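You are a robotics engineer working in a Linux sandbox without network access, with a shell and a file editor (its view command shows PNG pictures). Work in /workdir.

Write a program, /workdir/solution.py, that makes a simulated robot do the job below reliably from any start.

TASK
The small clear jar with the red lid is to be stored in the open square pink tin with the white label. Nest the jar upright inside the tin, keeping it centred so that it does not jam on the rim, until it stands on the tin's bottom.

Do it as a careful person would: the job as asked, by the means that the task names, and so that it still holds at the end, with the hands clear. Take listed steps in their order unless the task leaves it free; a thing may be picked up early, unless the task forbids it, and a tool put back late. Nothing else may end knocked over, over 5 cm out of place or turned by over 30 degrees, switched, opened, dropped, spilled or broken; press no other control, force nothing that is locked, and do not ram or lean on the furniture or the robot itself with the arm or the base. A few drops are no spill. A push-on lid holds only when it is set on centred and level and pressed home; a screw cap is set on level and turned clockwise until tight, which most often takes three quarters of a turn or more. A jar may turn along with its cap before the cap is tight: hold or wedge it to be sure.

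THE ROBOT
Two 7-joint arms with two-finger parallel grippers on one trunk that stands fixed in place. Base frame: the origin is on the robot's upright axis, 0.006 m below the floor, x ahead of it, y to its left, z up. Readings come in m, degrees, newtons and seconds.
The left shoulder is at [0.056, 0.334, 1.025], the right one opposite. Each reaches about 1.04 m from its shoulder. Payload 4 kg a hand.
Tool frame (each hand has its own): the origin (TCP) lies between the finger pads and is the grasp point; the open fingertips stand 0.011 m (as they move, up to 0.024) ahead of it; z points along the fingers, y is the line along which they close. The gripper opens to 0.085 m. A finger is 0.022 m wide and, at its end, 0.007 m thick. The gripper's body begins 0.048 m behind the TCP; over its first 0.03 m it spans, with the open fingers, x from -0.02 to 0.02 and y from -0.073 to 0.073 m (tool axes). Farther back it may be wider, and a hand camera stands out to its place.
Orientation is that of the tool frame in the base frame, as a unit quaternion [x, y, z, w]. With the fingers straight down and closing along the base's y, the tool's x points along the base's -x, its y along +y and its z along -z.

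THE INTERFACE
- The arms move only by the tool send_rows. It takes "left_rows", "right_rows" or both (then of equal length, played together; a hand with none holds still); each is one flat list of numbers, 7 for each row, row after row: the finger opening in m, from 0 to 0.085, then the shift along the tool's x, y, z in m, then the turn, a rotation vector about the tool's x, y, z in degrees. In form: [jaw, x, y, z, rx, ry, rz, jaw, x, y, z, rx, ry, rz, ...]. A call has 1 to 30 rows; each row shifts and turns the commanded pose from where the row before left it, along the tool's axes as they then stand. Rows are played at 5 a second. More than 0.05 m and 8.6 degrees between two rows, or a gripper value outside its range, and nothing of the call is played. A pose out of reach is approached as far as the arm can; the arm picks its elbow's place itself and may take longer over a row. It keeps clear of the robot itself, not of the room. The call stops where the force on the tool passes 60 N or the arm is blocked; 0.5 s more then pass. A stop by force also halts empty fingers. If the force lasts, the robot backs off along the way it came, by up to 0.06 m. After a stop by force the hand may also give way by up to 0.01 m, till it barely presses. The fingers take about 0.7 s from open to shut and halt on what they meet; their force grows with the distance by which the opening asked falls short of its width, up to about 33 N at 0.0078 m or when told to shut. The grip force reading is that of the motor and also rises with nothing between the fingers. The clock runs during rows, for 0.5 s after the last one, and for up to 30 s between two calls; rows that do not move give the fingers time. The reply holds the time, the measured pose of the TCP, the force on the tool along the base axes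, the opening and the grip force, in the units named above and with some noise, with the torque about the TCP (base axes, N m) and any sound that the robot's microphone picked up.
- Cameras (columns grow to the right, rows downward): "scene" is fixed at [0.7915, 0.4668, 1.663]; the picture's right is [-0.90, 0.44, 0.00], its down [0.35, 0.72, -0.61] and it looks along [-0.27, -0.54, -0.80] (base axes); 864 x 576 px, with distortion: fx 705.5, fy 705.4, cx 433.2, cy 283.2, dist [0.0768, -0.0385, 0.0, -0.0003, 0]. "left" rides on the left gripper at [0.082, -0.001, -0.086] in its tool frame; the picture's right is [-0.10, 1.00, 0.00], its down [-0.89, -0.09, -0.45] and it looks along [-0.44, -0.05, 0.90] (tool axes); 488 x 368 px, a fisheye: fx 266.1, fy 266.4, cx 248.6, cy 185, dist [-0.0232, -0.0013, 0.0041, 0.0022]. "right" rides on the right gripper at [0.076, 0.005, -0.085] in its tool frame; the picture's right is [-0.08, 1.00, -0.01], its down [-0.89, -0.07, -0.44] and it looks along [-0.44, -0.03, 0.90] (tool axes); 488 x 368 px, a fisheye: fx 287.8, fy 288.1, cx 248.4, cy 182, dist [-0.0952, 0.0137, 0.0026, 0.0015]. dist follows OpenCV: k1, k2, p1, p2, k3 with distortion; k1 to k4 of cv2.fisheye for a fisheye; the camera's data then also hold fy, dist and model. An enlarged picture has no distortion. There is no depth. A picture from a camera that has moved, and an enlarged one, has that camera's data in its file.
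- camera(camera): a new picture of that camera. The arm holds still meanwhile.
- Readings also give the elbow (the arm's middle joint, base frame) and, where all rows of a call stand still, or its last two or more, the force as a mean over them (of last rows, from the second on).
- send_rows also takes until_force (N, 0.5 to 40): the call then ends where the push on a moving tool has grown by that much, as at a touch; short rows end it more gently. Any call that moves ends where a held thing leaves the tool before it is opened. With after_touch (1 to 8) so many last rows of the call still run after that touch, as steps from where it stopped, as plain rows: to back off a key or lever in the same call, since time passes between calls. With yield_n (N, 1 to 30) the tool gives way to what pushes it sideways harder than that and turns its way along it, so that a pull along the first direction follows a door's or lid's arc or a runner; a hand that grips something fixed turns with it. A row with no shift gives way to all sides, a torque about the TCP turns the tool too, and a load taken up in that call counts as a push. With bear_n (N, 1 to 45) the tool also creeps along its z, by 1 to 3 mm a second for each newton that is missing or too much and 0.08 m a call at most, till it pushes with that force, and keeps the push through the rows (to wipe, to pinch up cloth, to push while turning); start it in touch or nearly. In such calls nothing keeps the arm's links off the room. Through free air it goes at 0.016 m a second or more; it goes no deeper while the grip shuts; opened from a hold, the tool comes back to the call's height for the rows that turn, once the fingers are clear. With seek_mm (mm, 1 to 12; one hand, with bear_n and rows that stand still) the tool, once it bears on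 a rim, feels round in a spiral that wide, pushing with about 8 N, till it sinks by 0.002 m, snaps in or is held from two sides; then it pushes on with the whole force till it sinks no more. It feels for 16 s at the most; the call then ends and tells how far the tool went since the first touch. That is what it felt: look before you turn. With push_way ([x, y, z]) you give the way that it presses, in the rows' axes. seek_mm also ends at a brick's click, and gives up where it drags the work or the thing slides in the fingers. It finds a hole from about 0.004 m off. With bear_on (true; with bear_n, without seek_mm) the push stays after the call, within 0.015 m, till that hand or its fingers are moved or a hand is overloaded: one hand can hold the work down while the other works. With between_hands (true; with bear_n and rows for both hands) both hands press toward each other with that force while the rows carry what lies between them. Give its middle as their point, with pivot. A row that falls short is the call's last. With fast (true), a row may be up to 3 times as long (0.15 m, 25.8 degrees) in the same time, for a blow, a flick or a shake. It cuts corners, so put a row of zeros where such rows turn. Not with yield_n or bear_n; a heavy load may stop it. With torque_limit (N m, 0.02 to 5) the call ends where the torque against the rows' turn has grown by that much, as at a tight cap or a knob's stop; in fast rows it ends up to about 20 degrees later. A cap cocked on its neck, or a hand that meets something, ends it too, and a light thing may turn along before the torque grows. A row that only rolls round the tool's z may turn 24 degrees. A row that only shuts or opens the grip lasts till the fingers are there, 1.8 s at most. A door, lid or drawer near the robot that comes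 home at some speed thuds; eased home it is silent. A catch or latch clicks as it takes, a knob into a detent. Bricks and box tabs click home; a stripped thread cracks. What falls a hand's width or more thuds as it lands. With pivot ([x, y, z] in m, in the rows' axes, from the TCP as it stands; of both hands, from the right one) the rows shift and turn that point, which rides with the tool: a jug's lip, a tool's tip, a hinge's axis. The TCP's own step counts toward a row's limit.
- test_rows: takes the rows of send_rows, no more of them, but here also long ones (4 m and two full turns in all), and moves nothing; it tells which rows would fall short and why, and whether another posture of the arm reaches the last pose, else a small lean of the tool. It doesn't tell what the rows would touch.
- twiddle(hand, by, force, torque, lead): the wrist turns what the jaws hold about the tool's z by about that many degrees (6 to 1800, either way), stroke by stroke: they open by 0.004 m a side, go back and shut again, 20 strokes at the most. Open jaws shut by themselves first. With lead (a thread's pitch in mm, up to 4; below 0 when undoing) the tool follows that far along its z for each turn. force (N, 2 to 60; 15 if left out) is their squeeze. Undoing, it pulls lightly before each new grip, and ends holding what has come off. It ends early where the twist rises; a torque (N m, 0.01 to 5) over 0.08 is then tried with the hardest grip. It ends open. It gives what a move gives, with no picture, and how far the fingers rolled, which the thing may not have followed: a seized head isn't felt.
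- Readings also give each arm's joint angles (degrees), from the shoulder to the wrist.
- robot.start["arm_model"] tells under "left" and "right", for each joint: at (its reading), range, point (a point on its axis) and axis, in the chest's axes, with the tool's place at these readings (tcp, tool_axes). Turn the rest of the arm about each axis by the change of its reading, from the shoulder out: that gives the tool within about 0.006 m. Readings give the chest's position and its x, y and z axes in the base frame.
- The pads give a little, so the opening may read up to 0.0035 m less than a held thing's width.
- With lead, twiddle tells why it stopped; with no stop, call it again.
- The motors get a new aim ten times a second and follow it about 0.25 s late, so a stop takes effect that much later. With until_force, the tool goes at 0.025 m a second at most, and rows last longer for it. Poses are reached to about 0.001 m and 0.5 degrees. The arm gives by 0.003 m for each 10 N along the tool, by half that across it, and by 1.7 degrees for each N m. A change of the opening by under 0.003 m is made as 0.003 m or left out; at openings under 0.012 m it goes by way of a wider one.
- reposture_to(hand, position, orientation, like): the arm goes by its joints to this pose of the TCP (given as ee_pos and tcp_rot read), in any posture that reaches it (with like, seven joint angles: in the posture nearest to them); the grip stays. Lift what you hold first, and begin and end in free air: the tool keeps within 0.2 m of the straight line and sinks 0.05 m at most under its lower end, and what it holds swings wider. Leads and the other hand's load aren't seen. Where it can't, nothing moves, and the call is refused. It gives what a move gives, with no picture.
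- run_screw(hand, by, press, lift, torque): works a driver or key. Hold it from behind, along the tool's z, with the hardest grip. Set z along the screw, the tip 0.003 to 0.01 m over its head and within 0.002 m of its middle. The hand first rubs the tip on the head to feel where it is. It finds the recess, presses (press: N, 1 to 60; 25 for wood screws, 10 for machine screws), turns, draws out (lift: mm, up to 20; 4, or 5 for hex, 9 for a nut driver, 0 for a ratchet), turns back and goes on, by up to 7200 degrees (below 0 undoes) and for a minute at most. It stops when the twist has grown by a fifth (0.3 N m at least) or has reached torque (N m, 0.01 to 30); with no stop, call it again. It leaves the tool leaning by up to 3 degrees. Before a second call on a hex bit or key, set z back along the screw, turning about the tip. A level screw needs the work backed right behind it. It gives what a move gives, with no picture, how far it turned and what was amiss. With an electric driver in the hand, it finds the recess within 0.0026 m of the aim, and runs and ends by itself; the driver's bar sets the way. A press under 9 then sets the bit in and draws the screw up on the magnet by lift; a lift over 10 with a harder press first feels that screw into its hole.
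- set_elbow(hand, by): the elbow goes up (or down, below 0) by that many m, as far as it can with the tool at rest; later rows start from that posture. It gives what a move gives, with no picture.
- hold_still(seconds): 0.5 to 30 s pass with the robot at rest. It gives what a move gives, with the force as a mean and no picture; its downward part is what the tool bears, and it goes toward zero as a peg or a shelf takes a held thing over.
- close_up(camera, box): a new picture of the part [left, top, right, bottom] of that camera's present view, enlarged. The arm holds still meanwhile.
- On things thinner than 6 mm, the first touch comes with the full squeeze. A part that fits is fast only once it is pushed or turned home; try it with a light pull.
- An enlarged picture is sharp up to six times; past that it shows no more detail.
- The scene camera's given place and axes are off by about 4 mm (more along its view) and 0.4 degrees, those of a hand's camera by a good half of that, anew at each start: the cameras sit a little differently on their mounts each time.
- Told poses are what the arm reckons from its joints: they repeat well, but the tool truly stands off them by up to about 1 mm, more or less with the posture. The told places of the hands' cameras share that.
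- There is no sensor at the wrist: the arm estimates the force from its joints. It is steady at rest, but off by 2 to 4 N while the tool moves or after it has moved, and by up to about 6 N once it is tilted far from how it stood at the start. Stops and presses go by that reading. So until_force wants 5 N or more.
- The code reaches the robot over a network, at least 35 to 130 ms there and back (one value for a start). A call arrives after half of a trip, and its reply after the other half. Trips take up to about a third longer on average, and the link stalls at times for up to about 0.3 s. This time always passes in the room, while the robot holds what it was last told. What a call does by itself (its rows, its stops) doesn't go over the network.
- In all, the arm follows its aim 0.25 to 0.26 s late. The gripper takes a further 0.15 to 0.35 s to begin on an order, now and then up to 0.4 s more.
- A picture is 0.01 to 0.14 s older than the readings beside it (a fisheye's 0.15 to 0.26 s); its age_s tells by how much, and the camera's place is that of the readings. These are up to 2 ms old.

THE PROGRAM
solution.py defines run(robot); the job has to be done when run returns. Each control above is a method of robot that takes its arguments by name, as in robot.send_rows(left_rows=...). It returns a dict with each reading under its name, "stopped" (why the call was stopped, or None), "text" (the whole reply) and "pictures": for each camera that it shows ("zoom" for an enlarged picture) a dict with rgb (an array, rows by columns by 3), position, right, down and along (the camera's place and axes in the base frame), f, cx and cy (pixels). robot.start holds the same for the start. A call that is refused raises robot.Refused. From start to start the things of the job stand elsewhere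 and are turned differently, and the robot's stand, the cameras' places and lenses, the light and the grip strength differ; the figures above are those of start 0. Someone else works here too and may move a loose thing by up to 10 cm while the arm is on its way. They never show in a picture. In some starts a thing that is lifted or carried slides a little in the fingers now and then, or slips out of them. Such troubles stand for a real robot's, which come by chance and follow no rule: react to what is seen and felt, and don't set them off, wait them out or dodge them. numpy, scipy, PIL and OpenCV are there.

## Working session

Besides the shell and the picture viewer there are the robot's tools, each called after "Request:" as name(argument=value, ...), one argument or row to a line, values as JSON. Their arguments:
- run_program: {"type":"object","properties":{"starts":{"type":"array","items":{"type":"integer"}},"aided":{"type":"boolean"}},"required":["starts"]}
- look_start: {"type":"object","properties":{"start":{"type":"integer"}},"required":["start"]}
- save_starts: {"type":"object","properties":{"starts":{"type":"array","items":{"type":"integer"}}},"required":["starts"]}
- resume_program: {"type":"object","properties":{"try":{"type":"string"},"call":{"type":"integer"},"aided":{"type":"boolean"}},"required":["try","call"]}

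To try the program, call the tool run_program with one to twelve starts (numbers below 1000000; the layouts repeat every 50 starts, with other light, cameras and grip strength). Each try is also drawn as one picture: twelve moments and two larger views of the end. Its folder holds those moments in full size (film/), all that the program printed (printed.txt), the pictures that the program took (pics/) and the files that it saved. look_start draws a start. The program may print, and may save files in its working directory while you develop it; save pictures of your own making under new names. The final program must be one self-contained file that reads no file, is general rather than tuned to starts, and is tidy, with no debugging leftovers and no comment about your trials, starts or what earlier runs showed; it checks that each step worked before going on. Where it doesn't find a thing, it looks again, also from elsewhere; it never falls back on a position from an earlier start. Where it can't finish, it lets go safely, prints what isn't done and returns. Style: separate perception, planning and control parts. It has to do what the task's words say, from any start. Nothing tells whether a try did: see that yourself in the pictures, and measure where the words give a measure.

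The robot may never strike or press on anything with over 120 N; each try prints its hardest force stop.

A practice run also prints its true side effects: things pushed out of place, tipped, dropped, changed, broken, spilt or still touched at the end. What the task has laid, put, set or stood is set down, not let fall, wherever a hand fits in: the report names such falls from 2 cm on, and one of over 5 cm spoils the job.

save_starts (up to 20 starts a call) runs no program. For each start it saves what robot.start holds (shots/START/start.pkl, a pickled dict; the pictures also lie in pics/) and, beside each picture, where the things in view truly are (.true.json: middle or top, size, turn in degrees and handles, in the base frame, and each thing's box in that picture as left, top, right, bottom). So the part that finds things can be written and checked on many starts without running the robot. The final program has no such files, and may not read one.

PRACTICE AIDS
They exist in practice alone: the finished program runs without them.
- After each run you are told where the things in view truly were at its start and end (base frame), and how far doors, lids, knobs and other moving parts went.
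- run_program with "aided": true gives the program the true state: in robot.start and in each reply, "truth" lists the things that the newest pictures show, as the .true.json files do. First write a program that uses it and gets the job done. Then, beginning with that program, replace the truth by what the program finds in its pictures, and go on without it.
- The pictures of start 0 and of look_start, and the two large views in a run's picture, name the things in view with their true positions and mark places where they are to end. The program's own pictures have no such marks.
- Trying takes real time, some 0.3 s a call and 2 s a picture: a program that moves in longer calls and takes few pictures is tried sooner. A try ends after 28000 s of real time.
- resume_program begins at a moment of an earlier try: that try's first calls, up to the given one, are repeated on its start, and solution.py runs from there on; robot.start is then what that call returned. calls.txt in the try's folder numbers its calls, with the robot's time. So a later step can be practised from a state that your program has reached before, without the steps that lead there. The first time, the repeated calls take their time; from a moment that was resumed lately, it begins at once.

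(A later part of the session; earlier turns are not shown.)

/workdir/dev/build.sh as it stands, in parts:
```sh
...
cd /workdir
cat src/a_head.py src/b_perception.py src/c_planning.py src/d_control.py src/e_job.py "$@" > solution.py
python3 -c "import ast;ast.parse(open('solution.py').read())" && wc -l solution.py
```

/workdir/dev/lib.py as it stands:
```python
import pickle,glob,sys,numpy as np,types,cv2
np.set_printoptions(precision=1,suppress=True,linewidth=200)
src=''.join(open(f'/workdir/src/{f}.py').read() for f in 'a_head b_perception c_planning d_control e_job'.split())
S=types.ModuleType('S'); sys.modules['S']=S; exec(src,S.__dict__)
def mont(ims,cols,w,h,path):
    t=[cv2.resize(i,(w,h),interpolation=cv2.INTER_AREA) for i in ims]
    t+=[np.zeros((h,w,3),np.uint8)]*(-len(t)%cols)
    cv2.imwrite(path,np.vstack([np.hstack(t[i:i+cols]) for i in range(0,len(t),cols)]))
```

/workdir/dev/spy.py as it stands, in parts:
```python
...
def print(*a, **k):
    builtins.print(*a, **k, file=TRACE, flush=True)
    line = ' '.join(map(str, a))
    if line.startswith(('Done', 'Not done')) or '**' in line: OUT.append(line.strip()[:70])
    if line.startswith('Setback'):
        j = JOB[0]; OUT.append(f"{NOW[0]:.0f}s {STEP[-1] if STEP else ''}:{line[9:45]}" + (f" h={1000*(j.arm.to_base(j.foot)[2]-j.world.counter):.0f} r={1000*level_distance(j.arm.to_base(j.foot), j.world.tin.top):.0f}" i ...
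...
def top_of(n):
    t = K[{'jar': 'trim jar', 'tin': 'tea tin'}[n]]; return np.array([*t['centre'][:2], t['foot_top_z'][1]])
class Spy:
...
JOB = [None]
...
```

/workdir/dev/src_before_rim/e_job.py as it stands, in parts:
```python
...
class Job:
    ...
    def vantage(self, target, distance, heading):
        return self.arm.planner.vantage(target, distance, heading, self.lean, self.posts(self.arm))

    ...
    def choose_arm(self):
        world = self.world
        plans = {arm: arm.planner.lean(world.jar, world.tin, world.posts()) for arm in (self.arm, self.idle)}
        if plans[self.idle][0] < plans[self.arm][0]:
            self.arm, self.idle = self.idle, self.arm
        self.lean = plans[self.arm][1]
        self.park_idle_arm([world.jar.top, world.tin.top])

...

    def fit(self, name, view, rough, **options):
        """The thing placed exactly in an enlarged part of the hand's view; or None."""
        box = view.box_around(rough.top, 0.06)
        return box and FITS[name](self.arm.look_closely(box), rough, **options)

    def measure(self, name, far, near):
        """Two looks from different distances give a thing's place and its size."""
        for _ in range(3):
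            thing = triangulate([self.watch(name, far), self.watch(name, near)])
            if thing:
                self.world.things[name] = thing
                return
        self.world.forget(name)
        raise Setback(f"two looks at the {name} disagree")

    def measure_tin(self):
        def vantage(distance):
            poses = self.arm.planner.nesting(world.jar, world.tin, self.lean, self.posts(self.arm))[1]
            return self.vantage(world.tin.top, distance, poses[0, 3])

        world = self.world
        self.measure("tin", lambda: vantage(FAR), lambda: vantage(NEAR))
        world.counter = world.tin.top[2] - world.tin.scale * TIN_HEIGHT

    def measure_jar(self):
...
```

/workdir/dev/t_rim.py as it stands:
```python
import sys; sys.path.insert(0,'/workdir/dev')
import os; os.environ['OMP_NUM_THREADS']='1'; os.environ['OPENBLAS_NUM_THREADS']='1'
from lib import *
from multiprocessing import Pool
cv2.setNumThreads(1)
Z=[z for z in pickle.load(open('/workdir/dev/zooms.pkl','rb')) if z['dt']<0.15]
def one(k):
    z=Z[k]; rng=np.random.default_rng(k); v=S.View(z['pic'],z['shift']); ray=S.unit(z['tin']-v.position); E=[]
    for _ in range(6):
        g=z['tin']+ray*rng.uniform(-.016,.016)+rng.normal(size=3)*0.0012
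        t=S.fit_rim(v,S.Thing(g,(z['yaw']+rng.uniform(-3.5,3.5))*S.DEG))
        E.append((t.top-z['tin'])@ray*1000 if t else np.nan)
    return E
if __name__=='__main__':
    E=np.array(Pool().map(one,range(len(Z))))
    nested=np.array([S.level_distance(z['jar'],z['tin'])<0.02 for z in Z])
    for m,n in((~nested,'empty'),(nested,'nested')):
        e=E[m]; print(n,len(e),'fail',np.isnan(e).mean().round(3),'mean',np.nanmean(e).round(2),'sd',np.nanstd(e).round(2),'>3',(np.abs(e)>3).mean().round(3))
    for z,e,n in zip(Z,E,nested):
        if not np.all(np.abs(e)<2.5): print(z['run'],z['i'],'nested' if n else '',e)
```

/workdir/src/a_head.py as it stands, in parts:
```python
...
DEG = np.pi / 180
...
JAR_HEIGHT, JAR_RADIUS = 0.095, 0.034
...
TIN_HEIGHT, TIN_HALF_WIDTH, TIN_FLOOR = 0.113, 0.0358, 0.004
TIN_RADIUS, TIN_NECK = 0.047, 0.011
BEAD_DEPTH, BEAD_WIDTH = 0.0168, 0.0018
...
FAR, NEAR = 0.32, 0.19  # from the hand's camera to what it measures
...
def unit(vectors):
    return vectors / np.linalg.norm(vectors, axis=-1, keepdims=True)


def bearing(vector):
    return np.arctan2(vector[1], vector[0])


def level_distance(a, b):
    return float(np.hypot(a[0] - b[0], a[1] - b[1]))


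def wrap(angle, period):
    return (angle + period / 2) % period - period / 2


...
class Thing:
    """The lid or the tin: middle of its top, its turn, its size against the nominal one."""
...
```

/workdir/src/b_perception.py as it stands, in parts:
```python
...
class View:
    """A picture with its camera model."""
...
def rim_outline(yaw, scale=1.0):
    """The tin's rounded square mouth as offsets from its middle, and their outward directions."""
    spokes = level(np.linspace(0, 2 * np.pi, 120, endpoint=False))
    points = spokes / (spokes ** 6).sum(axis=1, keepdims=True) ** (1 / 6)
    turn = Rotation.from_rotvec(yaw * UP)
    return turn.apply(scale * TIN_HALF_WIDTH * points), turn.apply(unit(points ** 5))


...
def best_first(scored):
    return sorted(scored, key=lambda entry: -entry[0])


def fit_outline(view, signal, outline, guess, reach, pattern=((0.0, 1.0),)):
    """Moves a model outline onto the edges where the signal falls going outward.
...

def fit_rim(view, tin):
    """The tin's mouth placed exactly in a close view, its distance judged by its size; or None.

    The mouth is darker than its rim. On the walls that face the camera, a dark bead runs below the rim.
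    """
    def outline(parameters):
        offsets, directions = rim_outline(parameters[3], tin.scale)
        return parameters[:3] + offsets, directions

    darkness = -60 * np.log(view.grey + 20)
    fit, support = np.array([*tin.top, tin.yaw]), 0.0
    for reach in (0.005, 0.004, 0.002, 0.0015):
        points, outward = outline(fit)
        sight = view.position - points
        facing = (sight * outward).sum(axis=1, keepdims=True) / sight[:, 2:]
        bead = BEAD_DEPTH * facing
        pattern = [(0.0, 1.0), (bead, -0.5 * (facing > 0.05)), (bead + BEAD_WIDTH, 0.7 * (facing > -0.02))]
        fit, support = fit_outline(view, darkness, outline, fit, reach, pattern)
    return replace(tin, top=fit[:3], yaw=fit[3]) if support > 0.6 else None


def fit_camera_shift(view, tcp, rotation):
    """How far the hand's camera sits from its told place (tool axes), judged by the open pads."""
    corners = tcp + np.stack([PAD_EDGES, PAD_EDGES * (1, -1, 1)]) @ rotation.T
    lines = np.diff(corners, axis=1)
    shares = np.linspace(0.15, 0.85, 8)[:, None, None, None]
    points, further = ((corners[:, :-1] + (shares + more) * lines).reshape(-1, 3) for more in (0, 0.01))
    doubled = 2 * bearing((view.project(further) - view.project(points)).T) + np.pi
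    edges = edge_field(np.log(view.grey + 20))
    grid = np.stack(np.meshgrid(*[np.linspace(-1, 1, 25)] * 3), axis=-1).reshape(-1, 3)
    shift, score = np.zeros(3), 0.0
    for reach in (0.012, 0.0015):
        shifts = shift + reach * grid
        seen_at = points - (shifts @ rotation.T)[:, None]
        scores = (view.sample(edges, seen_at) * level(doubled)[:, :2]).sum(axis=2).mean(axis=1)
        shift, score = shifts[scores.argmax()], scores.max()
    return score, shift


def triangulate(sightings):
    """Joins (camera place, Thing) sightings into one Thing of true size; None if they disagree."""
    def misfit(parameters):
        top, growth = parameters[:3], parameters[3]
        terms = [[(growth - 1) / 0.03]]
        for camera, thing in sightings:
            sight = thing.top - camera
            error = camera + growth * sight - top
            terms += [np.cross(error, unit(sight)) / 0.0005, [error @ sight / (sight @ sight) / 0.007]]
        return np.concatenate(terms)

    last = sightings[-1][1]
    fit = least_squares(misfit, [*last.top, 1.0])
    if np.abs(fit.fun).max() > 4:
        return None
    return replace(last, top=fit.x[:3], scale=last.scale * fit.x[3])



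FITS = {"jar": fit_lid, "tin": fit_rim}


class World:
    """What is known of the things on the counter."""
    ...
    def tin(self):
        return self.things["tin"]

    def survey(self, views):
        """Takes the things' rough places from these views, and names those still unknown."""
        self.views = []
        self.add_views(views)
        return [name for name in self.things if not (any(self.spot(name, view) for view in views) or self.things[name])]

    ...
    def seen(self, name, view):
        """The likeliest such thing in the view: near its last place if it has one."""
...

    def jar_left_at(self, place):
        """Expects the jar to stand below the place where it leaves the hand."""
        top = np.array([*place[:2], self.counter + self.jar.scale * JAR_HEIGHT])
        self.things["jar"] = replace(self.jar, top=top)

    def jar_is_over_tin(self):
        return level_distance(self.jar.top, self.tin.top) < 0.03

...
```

```bash
cd /workdir && python3 - <<'EOF'
def sub(p,a,b):
    s=open(p).read(); assert s.count(a)==1,(p,a,s.count(a)); open(p,'w').write(s.replace(a,b))
P='src/b_perception.py'; J='src/e_job.py'; H='src/a_head.py'
s=open(P).read()
a=s.index('def fit_rim'); b=s.index('def fit_camera_shift')
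s=s[:a]+'''def rim_pattern(camera, points, outward):
    """The mouth is darker than its rim, and a dark bead shows below the rim on the walls that face the camera."""
    sight = camera - points
    facing = (sight * outward).sum(axis=1, keepdims=True) / sight[:, 2:]
    bead = BEAD_DEPTH * facing
    return [(0.0, 1.0), (bead, -0.5 * (facing > 0.05)), (bead + BEAD_WIDTH, 0.7 * (facing > -0.02))]


def fit_rim(view, tin):
    """The tin's mouth placed exactly in a close view, its distance judged by its size; or None."""
    def outline(parameters):
        points, outward = rim_outline(parameters[3], tin.scale)
        return parameters[:3] + points, outward

    darkness = -60 * np.log(view.grey + 20)
    fits = []
    for further in (0.0, -0.012, 0.012):
        fit, support = np.array([*tin.top + further * unit(tin.top - view.position), tin.yaw]), 0.0
        for reach in (0.005, 0.003, 0.002, 0.0015):
            fit, support = fit_outline(view, darkness, outline, fit, reach, rim_pattern(view.position, *outline(fit)))
        fits.append((support, fit))
    support, fit = best_first(fits)[0]
    return replace(tin, top=fit[:3], yaw=fit[3]) if support > 0.6 else None


'''+s[b:]
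a=s.index('def triangulate'); b=s.index('FITS = ')
s=s[:a]+'''def triangulate(sightings):
    """Joins (camera place, Thing) sightings into one Thing of true size; None if they disagree."""
    def misfit(parameters):
        top, scale = parameters[:3], parameters[3]
        terms = [[(scale - 1) / 0.025]]
        for camera, thing in sightings:
            sight = (thing.top - camera) * scale / thing.scale
            terms.append((camera + sight - top) / (0.005 * np.linalg.norm(sight)))
        return np.concatenate(terms)

    last = sightings[-1][1]
    fit = least_squares(misfit, [*last.top, last.scale])
    return replace(last, top=fit.x[:3], scale=fit.x[3]) if np.abs(fit.fun).max() < 3 else None


'''+s[b:]
open(P,'w').write(s)

sub(P,'''    def jar_left_at(self, place):''','''    def note_measured(self, name, thing):
        """A measured thing also tells the counter's height, unless it is the jar and stands on something else."""
        self.things[name] = thing
        foot = thing.top[2] - thing.scale * HEIGHTS[name]
        if name == "tin" or (abs(foot - self.counter) < 0.008 and not self.jar_is_over_tin()):
            self.counter = foot

    def jar_left_at(self, place):''')
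sub(P,'FITS = {"jar": fit_lid, "tin": fit_rim}\n','FITS = {"jar": fit_lid, "tin": fit_rim}\nHEIGHTS = {"jar": JAR_HEIGHT, "tin": TIN_HEIGHT}\n')
sub(J,'''                self.world.things[name] = thing
                return
''','''                self.world.note_measured(name, thing)
                return
''')
sub(J,"        world.counter = world.tin.top[2] - world.tin.scale * TIN_HEIGHT\n","")
sub(J,"def fit(self, name, view, rough, **options):","def fit(self, name, view, rough):")
sub(J,"rough, **options)","rough)")
sub(H,"TIN_RADIUS, TIN_NECK = 0.047, 0.011","TIN_RADIUS, TIN_NECK = 0.047, 0.02")
EOF
python3 dev/t_rim.py | grep -v "nan nan nan nan nan nan"
cat > dev/looks.py <<'EOF'


def run(robot):
    """data gathering: many looks at the tin and the jar"""
    try:
        j = JOB[0] = Job(Spy(robot)); j.survey(); j.choose_arm(); w = j.world
        rng = np.random.default_rng(int(abs(robot.start['left_ee_pos'][0])*1e4))
        j.measure_tin()
        for k in range(3):
            j.lean = rng.uniform(15, 58)*DEG; h = bearing(w.tin.top-j.arm.planner.shoulder)+rng.uniform(-.8, .8)
            j.measure('tin', lambda: j.vantage(w.tin.top, FAR, h), lambda: j.vantage(w.tin.top, NEAR, h))
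            e = 1000*(w.tin.top-top_of('tin')); OUT.append(f"{np.hypot(*e[:2]):.1f}/{e[2]:.1f}")
    except Setback as s: OUT.append(str(s))
    finally:
        pickle.dump(LOG, open('log.pkl', 'wb')); builtins.print(' | '.join(OUT))
EOF
dev/build.sh dev/spy.py dev/looks.py; df -h /workdir | tail -1
```

```text
empty 105 fail 0.0 mean -0.29 sd 0.48 >3 0.0
nested 88 fail 0.182 mean -0.65 sd 1.12 >3 0.068
015_start25 36 nested [-0.1  0.   2.8 -0.1 -0.  -0. ]
016_start29 22 nested [-3.6 -3.7 -3.7 -3.7 -3.7 -3.7]
016_start29 23 nested [-3.7 -3.7 -3.7 -3.7 -3.7 -3.7]
017_start10 27 nested [-4.3 -4.3 -4.3 -4.3 -4.2 -4.2]
017_start10 28 nested [-4.2 -4.2 -4.2 -4.2 -4.2 -4.2]
017_start2 22 nested [-3.4 -3.4 -3.4 -3.5 -3.4 -3.4]
017_start2 23 nested [-3.7 -3.6 -3.6 -3.6 -3.6 -3.7]
1202 solution.py
/dev/vda        252G  4.0G   78G   5% /
```

Request:
run_program(
  starts=[69,70,71,72,73,74,76,77,78,60,65,67],
  aided=true,
)

```text
start 69: the program ran to its end; ended at 45 s after 39 calls; force stops 0; side effects: none; picture: runs/018_start69/film.png
truly, at the start (base frame, m): trim jar middle [0.684, 0.159, 0.841], turned -85.0 degrees; tea tin middle [0.802, -0.133, 0.85], turned 145.0 degrees
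truly, at the end (base frame, m): trim jar middle [0.684, 0.159, 0.841], turned -85.0 degrees; tea tin middle [0.802, -0.133, 0.85], turned 145.0 degrees; sponge middle [0.733, 0.044, 0.81]; lid middle [0.9, -0.277, 0.803], turned -36.0 degrees; flask cup middle [0.873, 0.119, 1.026], turned -26.0 degrees; vacuum flask middle [0.873, 0.119, 0.92], turned -26.0 degrees; teaspoon middle [0.748, -0.399, 0.801], turned -31.0 degrees; enamel mug middle [1.137, -0.193, 0.834], turned 67.0 degrees; enamel mug middle [1.15, -0.062, 0.834], turned 34.0 degrees
0.9/0.1 | 0.8/0.1 | 0.8/0.5

start 70: the program ran to its end; ended at 26 s after 12 calls; force stops 0; side effects: none; picture: runs/018_start70/film.png
truly, at the start (base frame, m): trim jar middle [0.783, 0.283, 0.843], turned 65.0 degrees; tea tin middle [0.796, -0.138, 0.852], turned -76.0 degrees
truly, at the end (base frame, m): trim jar middle [0.783, 0.283, 0.843], turned 65.0 degrees; tea tin middle [0.796, -0.138, 0.852], turned -76.0 degrees; sponge middle [0.701, 0.145, 0.811]; teaspoon middle [0.797, -0.259, 0.802], turned 3.0 degrees; flask cup middle [0.894, 0.225, 1.027], turned -22.0 degrees; lid middle [0.949, -0.108, 0.804], turned -46.0 degrees; vacuum flask middle [0.894, 0.225, 0.922], turned -22.0 degrees
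the hand was held up on its way

start 71: the program ran to its end; ended at 48 s after 39 calls; force stops 0; side effects: none; picture: runs/018_start71/film.png
truly, at the start (base frame, m): trim jar middle [0.362, 0.159, 0.854], turned -139.0 degrees; tea tin middle [0.49, -0.162, 0.863], turned 140.0 degrees; flask cup middle [0.518, 0.089, 1.038], turned -12.0 degrees; vacuum flask middle [0.518, 0.089, 0.933], turned -12.0 degrees; sponge middle [0.414, 0.025, 0.823]; teaspoon middle [0.386, -0.344, 0.814], turned -8.0 degrees; lid middle [0.57, -0.319, 0.815], turned -49.0 degrees; enamel mug middle [0.799, -0.061, 0.846], turned 24.0 degrees
truly, at the end (base frame, m): trim jar middle [0.362, 0.159, 0.854], turned -139.0 degrees; tea tin middle [0.49, -0.162, 0.863], turned 140.0 degrees; teaspoon middle [0.386, -0.344, 0.814], turned -8.0 degrees; lid middle [0.57, -0.319, 0.815], turned -49.0 degrees; sponge middle [0.414, 0.025, 0.823]; flask cup middle [0.518, 0.089, 1.038], turned -12.0 degrees; vacuum flask middle [0.518, 0.089, 0.933], turned -12.0 degrees; enamel mug middle [0.793, -0.227, 0.846], turned 117.0 degrees; enamel mug middle [0.799, -0.061, 0.846], turned 24.0 degrees; kettle lid middle [0.674, -0.561, 1.021], turned to -0.0 degrees (shut 0.0, open 82.0)
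truly, parts that move: kettle lid turns from 0 (shut) to 82 (open) degrees: -0 at the start, -0 to -0 on the way, -0 at the end
0.8/1.5 | 0.7/0.2 | 0.9/0.3

start 72: the program ran to its end; ended at 46 s after 39 calls; force stops 0; side effects: none; picture: runs/018_start72/film.png
truly, at the start (base frame, m): trim jar middle [0.892, 0.114, 0.849], turned -107.0 degrees; tea tin middle [0.675, 0.055, 0.858], turned -107.0 degrees
truly, at the end (base frame, m): trim jar middle [0.892, 0.114, 0.849], turned -107.0 degrees; tea tin middle [0.675, 0.055, 0.858], turned -107.0 degrees; sponge middle [0.745, 0.248, 0.817]; flask cup middle [0.971, 0.224, 1.033], turned -27.0 degrees; vacuum flask middle [0.971, 0.224, 0.928], turned -27.0 degrees; lid middle [0.953, -0.113, 0.81], turned -23.0 degrees; teaspoon middle [0.851, -0.241, 0.808], turned -12.0 degrees
1.0/-0.3 | 0.5/-0.2 | 0.9/-0.5

start 73: the program ran to its end; ended at 49 s after 39 calls; force stops 0; side effects: none; picture: runs/018_start73/film.png
truly, at the start (base frame, m): trim jar middle [0.746, 0.057, 0.845], turned 59.0 degrees; tea tin middle [0.608, -0.031, 0.854], turned -76.0 degrees
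truly, at the end (base frame, m): trim jar middle [0.746, 0.057, 0.845], turned 59.0 degrees; tea tin middle [0.608, -0.031, 0.854], turned -76.0 degrees; sponge middle [0.631, 0.101, 0.814]; flask cup middle [0.837, 0.108, 1.029], turned -6.0 degrees; vacuum flask middle [0.837, 0.108, 0.924], turned -6.0 degrees; lid middle [0.813, -0.23, 0.806], turned -54.0 degrees
0.6/1.1 | 0.7/-0.1 | 0.8/0.2

start 74: the program ran to its end; ended at 43 s after 43 calls; force stops 0; side effects: none; picture: runs/018_start74/film.png
truly, at the start (base frame, m): trim jar middle [0.485, 0.125, 0.839], turned -97.0 degrees; tea tin middle [0.498, -0.123, 0.848], turned 109.0 degrees; flask cup middle [0.646, 0.223, 1.023], turned 4.0 degrees; vacuum flask middle [0.646, 0.223, 0.918], turned 4.0 degrees; sponge middle [0.55, -0.001, 0.807]
truly, at the end (base frame, m): trim jar middle [0.485, 0.125, 0.839], turned -97.0 degrees; tea tin middle [0.498, -0.123, 0.848], turned 109.0 degrees; sponge middle [0.55, -0.001, 0.807]; flask cup middle [0.646, 0.223, 1.023], turned 4.0 degrees; vacuum flask middle [0.646, 0.223, 0.918], turned 4.0 degrees; teaspoon middle [0.608, -0.216, 0.798], turned -18.0 degrees; lid middle [0.734, -0.132, 0.8], turned 48.0 degrees
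truly, parts that move: lunch box lid turns from 0 (shut) to 105 (open) degrees: -0 at the start, -0 to -0 on the way, -0 at the end
1.0/-0.5 | the tin is not where it seemed to be

start 76: the program ran to its end; ended at 46 s after 39 calls; force stops 0; side effects: none; picture: runs/018_start76/film.png
truly, at the start (base frame, m): trim jar middle [0.837, 0.151, 0.844], turned 176.0 degrees; tea tin middle [0.679, -0.2, 0.853], turned -2.0 degrees
truly, at the end (base frame, m): trim jar middle [0.837, 0.151, 0.844], turned 176.0 degrees; tea tin middle [0.679, -0.2, 0.853], turned -2.0 degrees; sponge middle [0.758, 0.059, 0.813]; teaspoon middle [0.803, -0.387, 0.803], turned 48.0 degrees; lid middle [0.929, -0.302, 0.805], turned -59.0 degrees
0.5/1.4 | 1.3/1.8 | 0.5/-0.1

start 77: the program ran to its end; ended at 58 s after 50 calls; force stops 0; side effects: none; picture: runs/018_start77/film.png
truly, at the start (base frame, m): trim jar middle [0.698, 0.197, 0.844], turned 164.0 degrees; tea tin middle [0.75, -0.027, 0.853], turned -31.0 degrees
truly, at the end (base frame, m): trim jar middle [0.698, 0.197, 0.844], turned 164.0 degrees; tea tin middle [0.696, -0.011, 0.853], turned -32.0 degrees; sponge middle [0.766, 0.12, 0.812]; flask cup middle [0.881, 0.136, 1.028], turned 23.0 degrees; vacuum flask middle [0.881, 0.136, 0.923], turned 23.0 degrees; lid middle [0.942, -0.198, 0.805], turned -48.0 degrees; teaspoon middle [0.786, -0.359, 0.803], turned -29.0 degrees
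** t=21.9 tea tin moved [-28.   8.   0.] since t=19.6 | ** t=23.0 tea tin moved [-26.   8.   0.] since t=21.9 | 0.5/0.9 | 0.6/0.3 | 0.5/0.8

start 78: the program ran to its end; ended at 61 s after 53 calls; force stops 0; side effects: none; picture: runs/018_start78/film.png
truly, at the start (base frame, m): trim jar middle [0.831, 0.16, 0.838], turned 175.0 degrees; tea tin middle [0.655, -0.222, 0.847], turned -66.0 degrees
truly, at the end (base frame, m): trim jar middle [0.831, 0.16, 0.838], turned 175.0 degrees; tea tin middle [0.693, -0.267, 0.847], turned -66.0 degrees; teaspoon middle [0.805, -0.356, 0.797], turned 7.0 degrees; lid middle [0.92, -0.234, 0.799], turned -1.0 degrees; sponge middle [0.791, 0.01, 0.807]; lunch box lid middle [0.691, -0.646, 0.857], turned to -0.0 degrees (shut 0.0, open 105.0); lunch box middle [0.694, -0.646, 0.812], turned -82.0 degrees
truly, parts that move: lunch box lid turns from 0 (shut) to 105 (open) degrees: -0 at the start, -0 to -0 on the way, -0 at the end
** t=32.1 tea tin moved [ 38. -45.   0.] since t=28.5 | 2.6/3.4 | 1.5/1.3 | 0.6/-0.5

start 60: the program ran to its end; ended at 48 s after 39 calls; force stops 0; side effects: none; picture: runs/018_start60/film.png
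truly, at the start (base frame, m): trim jar middle [0.567, 0.147, 0.838], turned -176.0 degrees; tea tin middle [0.795, -0.142, 0.847], turned 142.0 degrees; flask cup middle [0.618, 0.28, 1.023], turned 22.0 degrees; vacuum flask middle [0.618, 0.28, 0.917], turned 22.0 degrees; sponge middle [0.669, 0.033, 0.807]
truly, at the end (base frame, m): trim jar middle [0.567, 0.147, 0.838], turned -176.0 degrees; tea tin middle [0.795, -0.142, 0.847], turned 142.0 degrees; sponge middle [0.669, 0.033, 0.807]; teaspoon middle [0.859, -0.278, 0.798], turned 103.0 degrees; lid middle [0.885, -0.033, 0.8], turned 9.0 degrees; tap spout middle [0.475, 0.852, 1.121], turned to 0.0 degrees (shut 0.0, open 60.0); kettle lid middle [1.145, -0.136, 1.005], turned to -0.0 degrees (shut 0.0, open 82.0); flask cup middle [0.618, 0.28, 1.023], turned 22.0 degrees; vacuum flask middle [0.618, 0.28, 0.917], turned 22.0 degrees
truly, parts that move: tap spout turns from 0 (shut) to 60 (open) degrees: 0 at the start, 0 to 0 on the way, 0 at the end; kettle lid turns from 0 (shut) to 82 (open) degrees: -0 at the start, -0 to -0 on the way, -0 at the end; kettle switch turns from 0 (shut) to 14 (open) degrees: 0 at the start, 0 to 0 on the way, 0 at the end; lunch box lid turns from 0 (shut) to 105 (open) degrees: -0 at the start, -0 to -0 on the way, -0 at the end
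12.4/-21.5 | 0.3/-0.0 | 0.7/-1.0

start 65: the program ran to its end; ended at 59 s after 50 calls; force stops 0; side effects: none; picture: runs/018_start65/film.png
truly, at the start (base frame, m): trim jar middle [0.526, 0.116, 0.84], turned 44.0 degrees; tea tin middle [0.815, -0.112, 0.849], turned -101.0 degrees; flask cup middle [0.666, 0.346, 1.025], turned 25.0 degrees
truly, at the end (base frame, m): trim jar middle [0.526, 0.116, 0.84], turned 44.0 degrees; tea tin middle [0.769, -0.072, 0.849], turned -101.0 degrees; teaspoon middle [0.926, -0.121, 0.8], turned 51.0 degrees; sponge middle [0.719, 0.127, 0.809]; lid middle [0.948, 0.025, 0.802], turned -9.0 degrees
** t=30.8 tea tin moved [-44.  39.   0.] since t=27.9 | 0.8/0.2 | 0.9/0.5 | 1.1/-0.1

start 67: the program ran to its end; ended at 44 s after 39 calls; force stops 0; side effects: none; picture: runs/018_start67/film.png
truly, at the start (base frame, m): trim jar middle [0.725, 0.254, 0.84], turned 151.0 degrees; tea tin middle [0.833, -0.033, 0.849], turned -179.0 degrees
truly, at the end (base frame, m): trim jar middle [0.725, 0.254, 0.84], turned 151.0 degrees; tea tin middle [0.833, -0.033, 0.849], turned -179.0 degrees; sponge middle [0.795, 0.154, 0.809]; lid middle [0.972, -0.127, 0.801], turned -25.0 degrees; teaspoon middle [0.879, -0.198, 0.799], turned -17.0 degrees; flask cup middle [0.971, 0.242, 1.024], turned -53.0 degrees; vacuum flask middle [0.971, 0.242, 0.919], turned -53.0 degrees
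truly, parts that move: kettle lid turns from 0 (shut) to 82 (open) degrees: -0 at the start, -0 to -0 on the way, -0 at the end; lunch box lid turns from 0 (shut) to 105 (open) degrees: -0 at the start, -0 to -0 on the way, -0 at the end
1.1/1.0 | 1.2/1.2 | 1.0/0.4
```

```bash
cd /workdir && for s in 70 74 78 60; do echo "=== $s"; cat runs/018_start$s/trace.txt | cut -c1-230; done; tail -3 runs/018_start70/calls.txt | cut -c1-300; python3 dev/rimset.py;  python3 dev/t_rim.py | grep -v "nested \["
```

```text
=== 70
t=2.7 survey jar err [-16.6 -47.7  35. ] s=1.0000 tilt 0 tin err [-0.  -8.5  5. ] s=1.0000 yaw -2.0 flask [89.8 22.4] None
t=13.5 choose_arm left lean 45 park -95
t=25.1 fit tin err [0.1 1.5 0.9] s=1.0000 yaw 0.4
   t=26.4 F=[-1.6, 0.5, 0.3] o=0.0851 left hand out of reach, approached as far as the arm can: row 1 (row 1: joint 1 at its end (1 is at the shoulder)
=== 74
t=2.8 survey jar err [ -5.2 -25.1   9. ] s=1.0000 tilt 0 tin err [ -6.5 -19.    9. ] s=1.0000 yaw -1.0 flask [63.4 21.6] [0.646, 0.223, 1.023]
t=12.4 choose_arm left lean 24 park -60
t=18.8 fit tin err [ 1.5 -0.3 -0.5] s=1.0000 yaw 0.2
t=22.1 fit tin err [ 1.1 -0.6 -0.2] s=1.0000 yaw 0.2
t=22.1 measure tin err [ 1.2 -0.5  0.1] s=0.9983 yaw 0.2 cam 0.78 [ 0.7 -0.8 -1.3]
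t=25.4 fit tin err [ 1.5 -0.6 -0.4] s=0.9983 yaw 0.2
t=28.8 fit tin err [ 0.6 -0.6 -0.4] s=0.9983 yaw 0.3
t=28.8 measure tin err [ 0.8 -0.6 -0.5] s=0.9989 yaw 0.3 cam 0.78 [ 0.7 -0.8 -1.3]
t=33.0 fit FAILED
t=36.1 fit FAILED
t=39.2 fit FAILED
t=42.4 fit FAILED
=== 78
t=2.9 survey jar err [-19.2 -27.7  10. ] s=1.0000 tilt 0 tin err [ -9. -13.  10.] s=1.0000 yaw 0.0 flask [93.  19.2] None
t=13.8 choose_arm left lean 39 park -100
t=20.4 fit tin err [-1.5 -1.5 -0.4] s=1.0000 yaw 0.0
t=24.8 fit tin err [-0.9 -0.8 -0.1] s=1.0000 yaw 0.0
t=24.8 measure tin err [-1.  -0.9 -0.1] s=0.9995 yaw 0.0 cam 0.83 [ 0.5 -1.3  1.4]
t=28.5 fit tin err [-1.7 -0.7 -0.1] s=0.9995 yaw 0.2
   ** t=32.1 tea tin moved [ 38. -45.   0.] since t=28.5
t=36.7 fit tin err [-1.4  0.9  1.5] s=0.9995 yaw 0.1
t=41.3 fit tin err [-1.6  0.1  0.4] s=0.9995 yaw -0.0
t=45.0 fit tin err [-1.6  1.1  1.9] s=0.9995 yaw 0.1
t=45.0 measure tin err [-2.   1.7  3.4] s=0.9897 yaw 0.1 cam 0.83 [ 0.5 -1.3  1.4]
t=49.0 fit tin err [-1.9  0.6  3. ] s=0.9897 yaw 0.1
t=52.7 fit tin err [-1.4  0.9  2.4] s=0.9897 yaw 0.0
t=52.7 measure tin err [-1.4  0.5  1.3] s=0.9957 yaw 0.0 cam 0.83 [ 0.5 -1.3  1.4]
t=56.6 fit tin err [-1.4 -0.5  1.5] s=0.9957 yaw 0.0
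t=60.4 fit tin err [-0.7 -0.1  0.7] s=0.9957 yaw -0.1
t=60.4 measure tin err [-0.5 -0.4 -0.5] s=1.0023 yaw -0.1 cam 0.83 [ 0.5 -1.3  1.4]
=== 60
t=2.9 survey jar err [2.3 7.1 9. ] s=1.0000 tilt 0 tin err [-3.5  9.   9. ] s=1.0000 yaw 2.0 flask [60.2 27.2] [0.618, 0.28, 1.023]
t=12.8 choose_arm right lean 30 park 55
t=20.0 fit tin err [-0.6 -0.9 -0.5] s=1.0000 yaw -0.2
t=23.5 fit tin err [-0.3  0.1 -0.6] s=1.0000 yaw -0.3
t=23.5 measure tin err [-0.4 -0.1 -0.6] s=1.0004 yaw -0.3 cam 0.83 [ 0.7 -1.4  5.1]
t=27.8 fit tin err [-0.7 -0.6 -0.5] s=1.0004 yaw -0.5
t=31.6 fit tin err [ 7.5 -0.1 -9.7] s=1.0004 yaw -0.6
t=31.6 measure tin err [ 12.4  -0.1 -21.5] s=1.0696 yaw -0.6 cam 0.83 [ 0.7 -1.4  5.1]
t=36.0 fit tin err [  1.   -0.4 -21.8] s=1.0696 yaw -0.1
t=39.7 fit tin err [ -0.4   0.  -12.1] s=1.0696 yaw -0.6
t=39.7 measure tin err [-0.1 -0.3 -0. ] s=0.9969 yaw -0.6 cam 0.83 [ 0.7 -1.4  5.1]
t=43.4 fit tin err [-1.4 -0.8  1.2] s=0.9969 yaw -0.4
t=47.1 fit tin err [-1.  -0.3  0.2] s=0.9969 yaw -0.5
t=47.1 measure tin err [-0.6 -0.4 -1. ] s=1.0037 yaw -0.5 cam 0.83 [ 0.7 -1.4  5.1]
10 25.1 s camera
11 25.5 s close_up
12 26.4 s send_rows
479 200
empty 200 fail 0.0 mean -0.33 sd 1.07 >3 0.002
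nested 88 fail 0.182 mean -0.65 sd 1.12 >3 0.068
018_start60 8  [-2.2  0.1 -0.   0.2 -0.  25.9]
018_start72 4  [2.4 2.8 2.7 2.4 2.6 2.3]
018_start73 8  [-2.6 -1.3 -1.1 -0.8 -1.1 -1.4]
018_start74 13  [-2.1 -2.  -2.  -2.1 -3.4 -2. ]
```

```bash
cd /workdir && cat > dev/t_rim2.py <<'EOF'
import sys; sys.path.insert(0,'/workdir/dev')
import os; os.environ['OMP_NUM_THREADS']='1'; os.environ['OPENBLAS_NUM_THREADS']='1'
from lib import *
import time
from multiprocessing import Pool
cv2.setNumThreads(1)
Z=[z for z in pickle.load(open('/workdir/dev/zooms.pkl','rb')) if z['dt']<0.15 and S.level_distance(z['jar'],z['tin'])>0.03]
def one(k):
    z=Z[k]; v=S.View(z['pic'],z['shift']); w=S.View(z['wide'],z['shift']); out=[]
    for dz in(-.012,0,.012):
        W=S.World(); W.things['tin']=S.Thing(z['tin']+[0.003,0.002,dz]); r=W.seen('tin',w)
        t0=time.process_time(); t=r and S.fit_rim(v,r); dt=time.process_time()-t0
        lat=r and 1000*np.linalg.norm(np.cross(r.top-z['tin'],S.unit(z['tin']-v.position)))
        out.append((lat or np.nan, r and S.wrap(r.yaw/S.DEG-z['yaw'],90) or 0, 1000*np.linalg.norm(t.top-z['tin']) if t else np.nan,dt))
    return out
if __name__=='__main__':
    E=np.array(Pool().map(one,range(len(Z)))); ims=[]
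    print(len(E),'rough lateral pct',np.nanpercentile(E[...,0],[50,90,99,100]),'none',np.isnan(E[...,0]).sum(),'fail',np.isnan(E[...,2]).sum(),'err pct',np.nanpercentile(E[...,2],[50,90,99,100]),'time',E[...,3].mean())
    for z,e in zip(Z,E):
        if not np.all(e[:,2]<3.6):
            print(z['run'],z['i'],e[:,0],e[:,1],e[:,2]); ims.append(z['pic']['rgb'][...,::-1])
    if ims: mont(ims[:8],4,400,400,'/tmp/m.png')
EOF
python3 dev/t_rim2.py; python3 - <<'EOF'
import pickle,numpy as np
np.set_printoptions(precision=3,suppress=True,linewidth=200)
s=pickle.load(open('/workdir/shots/0/start.pkl','rb'))
for h in('left','right'):
    for k,v in s['arm_model'][h].items(): print(h,k,v)
L=pickle.load(open('/workdir/runs/018_start70/log.pkl','rb'))
st=L[-1][3]; print({k:v for k,v in st.items() if k.startswith('left')})
EOF
```

```text
200 rough lateral pct [1.5 3.  4.5 5.6] none 86 fail 86 err pct [ 1.2  2.1  3.2 26.1] time 0.07896036241333332
012_start0 6 [nan 0.5 2.7] [ 0. -3.  3.] [nan 1.9 1.9]
012_start0 14 [nan 1.6 2.2] [ 0. -3.  3.] [nan 2.5 2.5]
012_start18 6 [nan 1.6 3.7] [0. 0. 0.] [nan 1.1 1.1]
012_start18 19 [nan 1.6 3.7] [0. 0. 0.] [nan 0.9 0.9]
012_start5 73 [nan 2.5 3. ] [0. 1. 1.] [nan 1.2 1.3]
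012_start7 5 [nan nan nan] [0. 0. 0.] [nan nan nan]
012_start7 8 [nan nan nan] [0. 0. 0.] [nan nan nan]
015_start25 6 [3.1 1.  nan] [-3. -3.  0.] [0.7 0.7 nan]
015_start25 14 [nan 0.5 2.5] [ 0.  3. -3.] [nan 1.  0.9]
015_start25 31 [nan 1.6 2.4] [ 0. -1. -1.] [nan  1.  1.]
015_start3 6 [nan 0.9 1.2] [ 0. -1. -1.] [nan 0.6 0.6]
015_start3 24 [nan 0.5 1.2] [ 0. -1. -1.] [nan 0.5 0.5]
015_start3 37 [nan 0.5 2.4] [ 0. -1. -1.] [nan 0.6 0.6]
015_start3 50 [nan 0.9 1.2] [ 0. -1. -1.] [nan 0.6 0.6]
016_start13 6 [nan 1.6 1.6] [ 0. -3.  3.] [nan 0.9 0.9]
016_start13 19 [nan 1.6 2.3] [0. 3. 3.] [nan 0.9 0.9]
016_start18 6 [nan 1.6 3.8] [0. 0. 0.] [nan 0.9 0.9]
016_start3 6 [nan 0.5 2.4] [ 0. -1. -1.] [nan 0.5 0.5]
016_start3 20 [nan 0.5 2. ] [ 0. -1. -1.] [nan 0.5 0.5]
016_start3 34 [nan 0.9 1.2] [ 0. -1. -1.] [nan 0.5 0.5]
016_start4 6 [nan 1.6 2. ] [ 0. -1. -1.] [nan 1.4 1.4]
016_start6 8 [nan 0.5 2.1] [0. 2. 2.] [nan 0.6 0.6]
016_start6 10 [0.4 0.5 0.3] [2. 2. 2.] [25.   1.1  2.7]
016_start6 12 [nan 0.5 2.7] [0. 2. 2.] [nan 0.9 0.9]
016_start6 26 [nan 0.5 1.7] [0. 2. 2.] [nan 0.9 1. ]
016_start6 40 [nan 0.5 1.7] [0. 2. 2.] [nan 0.8 0.9]
017_start0 6 [nan 0.5 3.5] [0. 3. 3.] [nan 1.3 1.3]
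017_start12 6 [nan 1.  1.3] [ 0. -3.  3.] [nan 0.5 0.5]
017_start16 7 [nan 0.5 1.4] [0. 1. 1.] [nan 0.7 0.7]
017_start16 11 [nan 0.5 3.2] [0. 1. 1.] [nan 0.8 0.9]
017_start9 6 [nan 1.8 2.2] [0. 0. 0.] [nan 1.4 1.4]
017_start9 19 [nan 0.9 2.8] [0. 0. 0.] [nan 0.4 0.4]
018_start60 8 [0.4 0.4 3.4] [2. 2. 2.] [26.1  1.1  1.1]
018_start60 10 [nan 0.5 3.3] [0. 2. 2.] [nan 0.7 0.7]
018_start60 18 [nan 0.5 2. ] [0. 2. 2.] [nan 0.9 0.9]
018_start65 11 [nan 1.7 1.6] [ 0. -1. -1.] [nan  1.  1.]
018_start65 15 [nan 1.7 1.6] [ 0. -1. -1.] [nan 0.8 0.8]
018_start65 19 [nan 1.5 2.1] [ 0. -1. -1.] [nan  1.  1.]
018_start65 23 [nan 1.6 0.7] [ 0. -1. -1.] [nan  1.  1.]
018_start67 6 [nan 0.5 2. ] [ 0. -1. -1.] [nan 1.9 1.9]
018_start67 14 [nan 0.5 1.9] [ 0. -1. -1.] [nan 1.6 1.6]
018_start67 18 [nan 0.5 0.9] [ 0. -1. -1.] [nan 1.3 1.3]
018_start69 6 [2.6 0.5 nan] [-1. -1.  0.] [ 1.  1. nan]
018_start69 10 [4.  0.5 nan] [-1. -1.  0.] [1.1 0.8 nan]
018_start69 14 [nan 0.5 nan] [ 0. -1.  0.] [nan 0.8 nan]
018_start69 18 [1.8 0.5 nan] [-1. -1.  0.] [0.8 0.8 nan]
018_start71 10 [nan 0.5 0.7] [ 0. -2. -2.] [nan 1.2 1.2]
018_start71 14 [nan 0.5 3.2] [ 0. -2. -2.] [nan 0.8 0.8]
018_start71 18 [nan 0.5 1.6] [ 0. -2.  4.] [nan 1.1 1.1]
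018_start72 14 [0.1 0.5 nan] [-1. -1.  0.] [1.1 1.1 nan]
018_start73 10 [nan 1.5 2.9] [ 0. -2.  4.] [nan 0.6 0.9]
018_start73 14 [nan 0.4 1.7] [ 0. -2. -2.] [nan 1.3 1.2]
018_start73 18 [nan 0.5 0.2] [ 0. -2. -2.] [nan 0.9 0.9]
018_start74 13 [nan nan nan] [0. 0. 0.] [nan nan nan]
018_start74 16 [nan nan nan] [0. 0. 0.] [nan nan nan]
018_start74 19 [nan nan nan] [0. 0. 0.] [nan nan nan]
018_start74 22 [nan nan nan] [0. 0. 0.] [nan nan nan]
018_start76 6 [nan 0.5 2.7] [0. 2. 2.] [nan 1.1 1.1]
018_start76 10 [nan 0.5 3. ] [ 0.  2. -4.] [nan 1.3 1.3]
018_start76 14 [nan 0.4 3.5] [0. 2. 2.] [nan 0.6 0.6]
018_start77 7 [nan 0.5 0.8] [0. 2. 2.] [nan 1.7 1.7]
018_start77 19 [nan 0.9 1.4] [0. 2. 2.] [nan 1.1 1.1]
018_start77 23 [nan 0.5 0.9] [ 0.  2. -4.] [nan 1.4 1.4]
018_start78 4 [2.1 1.6 2.7] [0. 0. 0.] [19.3  2.1  2.1]
018_start78 6 [nan 1.6 1.6] [0. 0. 0.] [nan 1.2 1.1]
018_start78 9 [nan 1.5 1.4] [0. 0. 0.] [nan 1.9 1.9]
018_start78 13 [nan nan nan] [0. 0. 0.] [nan nan nan]
018_start78 15 [nan nan 1.4] [0. 0. 0.] [nan nan 1.6]
018_start78 18 [nan nan nan] [0. 0. 0.] [nan nan nan]
018_start78 22 [nan 0.5 1.9] [0. 0. 0.] [nan 1.4 1.4]
018_start78 26 [nan 0.5 1.4] [0. 0. 0.] [nan 0.6 0.6]
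left at [-42.97, 23.31, -88.2, 82.45, 23.54, 96.15, 137.71]
left range [[-175.0, 175.0], [-126.0, 126.0], [-175.0, 175.0], [2.0, 145.0], [-175.0, 175.0], [-117.0, 117.0], [-175.0, 175.0]]
left point [[0.06, 0.33, -0.1284], [0.0563, 0.3339, 0.0], [0.1129, 0.3953, 0.1932], [0.1697, 0.448, 0.3889], [0.3186, 0.3042, 0.414], [0.3963, 0.2331, 0.4255], [0.3965, 0.233, 0.2581]]
left axis [[0.0, 0.0, -1.0], [-0.6816, 0.7317, 0.0], [0.2896, 0.2697, 0.9184], [0.6502, 0.6487, -0.3955], [0.7344, -0.67, 0.1084], [0.6739, 0.7389, 0.0016], [0.002, 0.0003, -1.0]]
left slides [False, False, False, False, False, False, False]
left tcp [0.3968, 0.233, 0.116]
left tool_axes [[-1.0, 0.0014, -0.002], [0.0014, 1.0, 0.0003], [0.002, 0.0003, -1.0]]
right at [36.75, 12.01, -2.9, 67.01, 0.64, 100.91, 140.59]
right range [[-175.0, 175.0], [-126.0, 126.0], [-175.0, 175.0], [2.0, 145.0], [-175.0, 175.0], [-117.0, 117.0], [-175.0, 175.0]]
right point [[0.06, -0.33, -0.1284], [0.0632, -0.3343, 0.0], [0.1021, -0.3132, 0.2058], [0.1331, -0.2821, 0.4116], [0.287, -0.1472, 0.4514], [0.3672, -0.0809, 0.4717], [0.3673, -0.0807, 0.3042]]
right axis [[0.0, 0.0, 1.0], [-0.5983, 0.8013, 0.0], [-0.1667, -0.1244, -0.9781], [-0.6372, 0.7707, 0.0105], [-0.7578, -0.624, -0.1907], [-0.6356, 0.7721, -0.0004], [-0.0014, -0.0006, 1.0]]
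right slides [False, False, False, False, False, False, False]
right tcp [0.3675, -0.0806, 0.1622]
right tool_axes [[-1.0, -0.0008, -0.0014], [-0.0008, 1.0, 0.0006], [0.0014, 0.0006, -1.0]]
{'left_ee_pos': [0.6868, -0.0755, 1.0884], 'left_tcp_rot': [0.885, -0.263, 0.368, 0.108], 'left_contact_force': [-1.6, 0.5, 0.2], 'left_mean force': [-1.62, 0.54, 0.21], 'left_moment': [0.12, -0.19, -0.05], 'left_opening': 0.0851, 'left_grasp_force': 0.1, 'left_joint angles': [176.5, -54.3, 95.9, 73.5, 83.6, 59.6, -43.6], 'left_elbow': [0.3982, 0.3381, 1.2751]}
```

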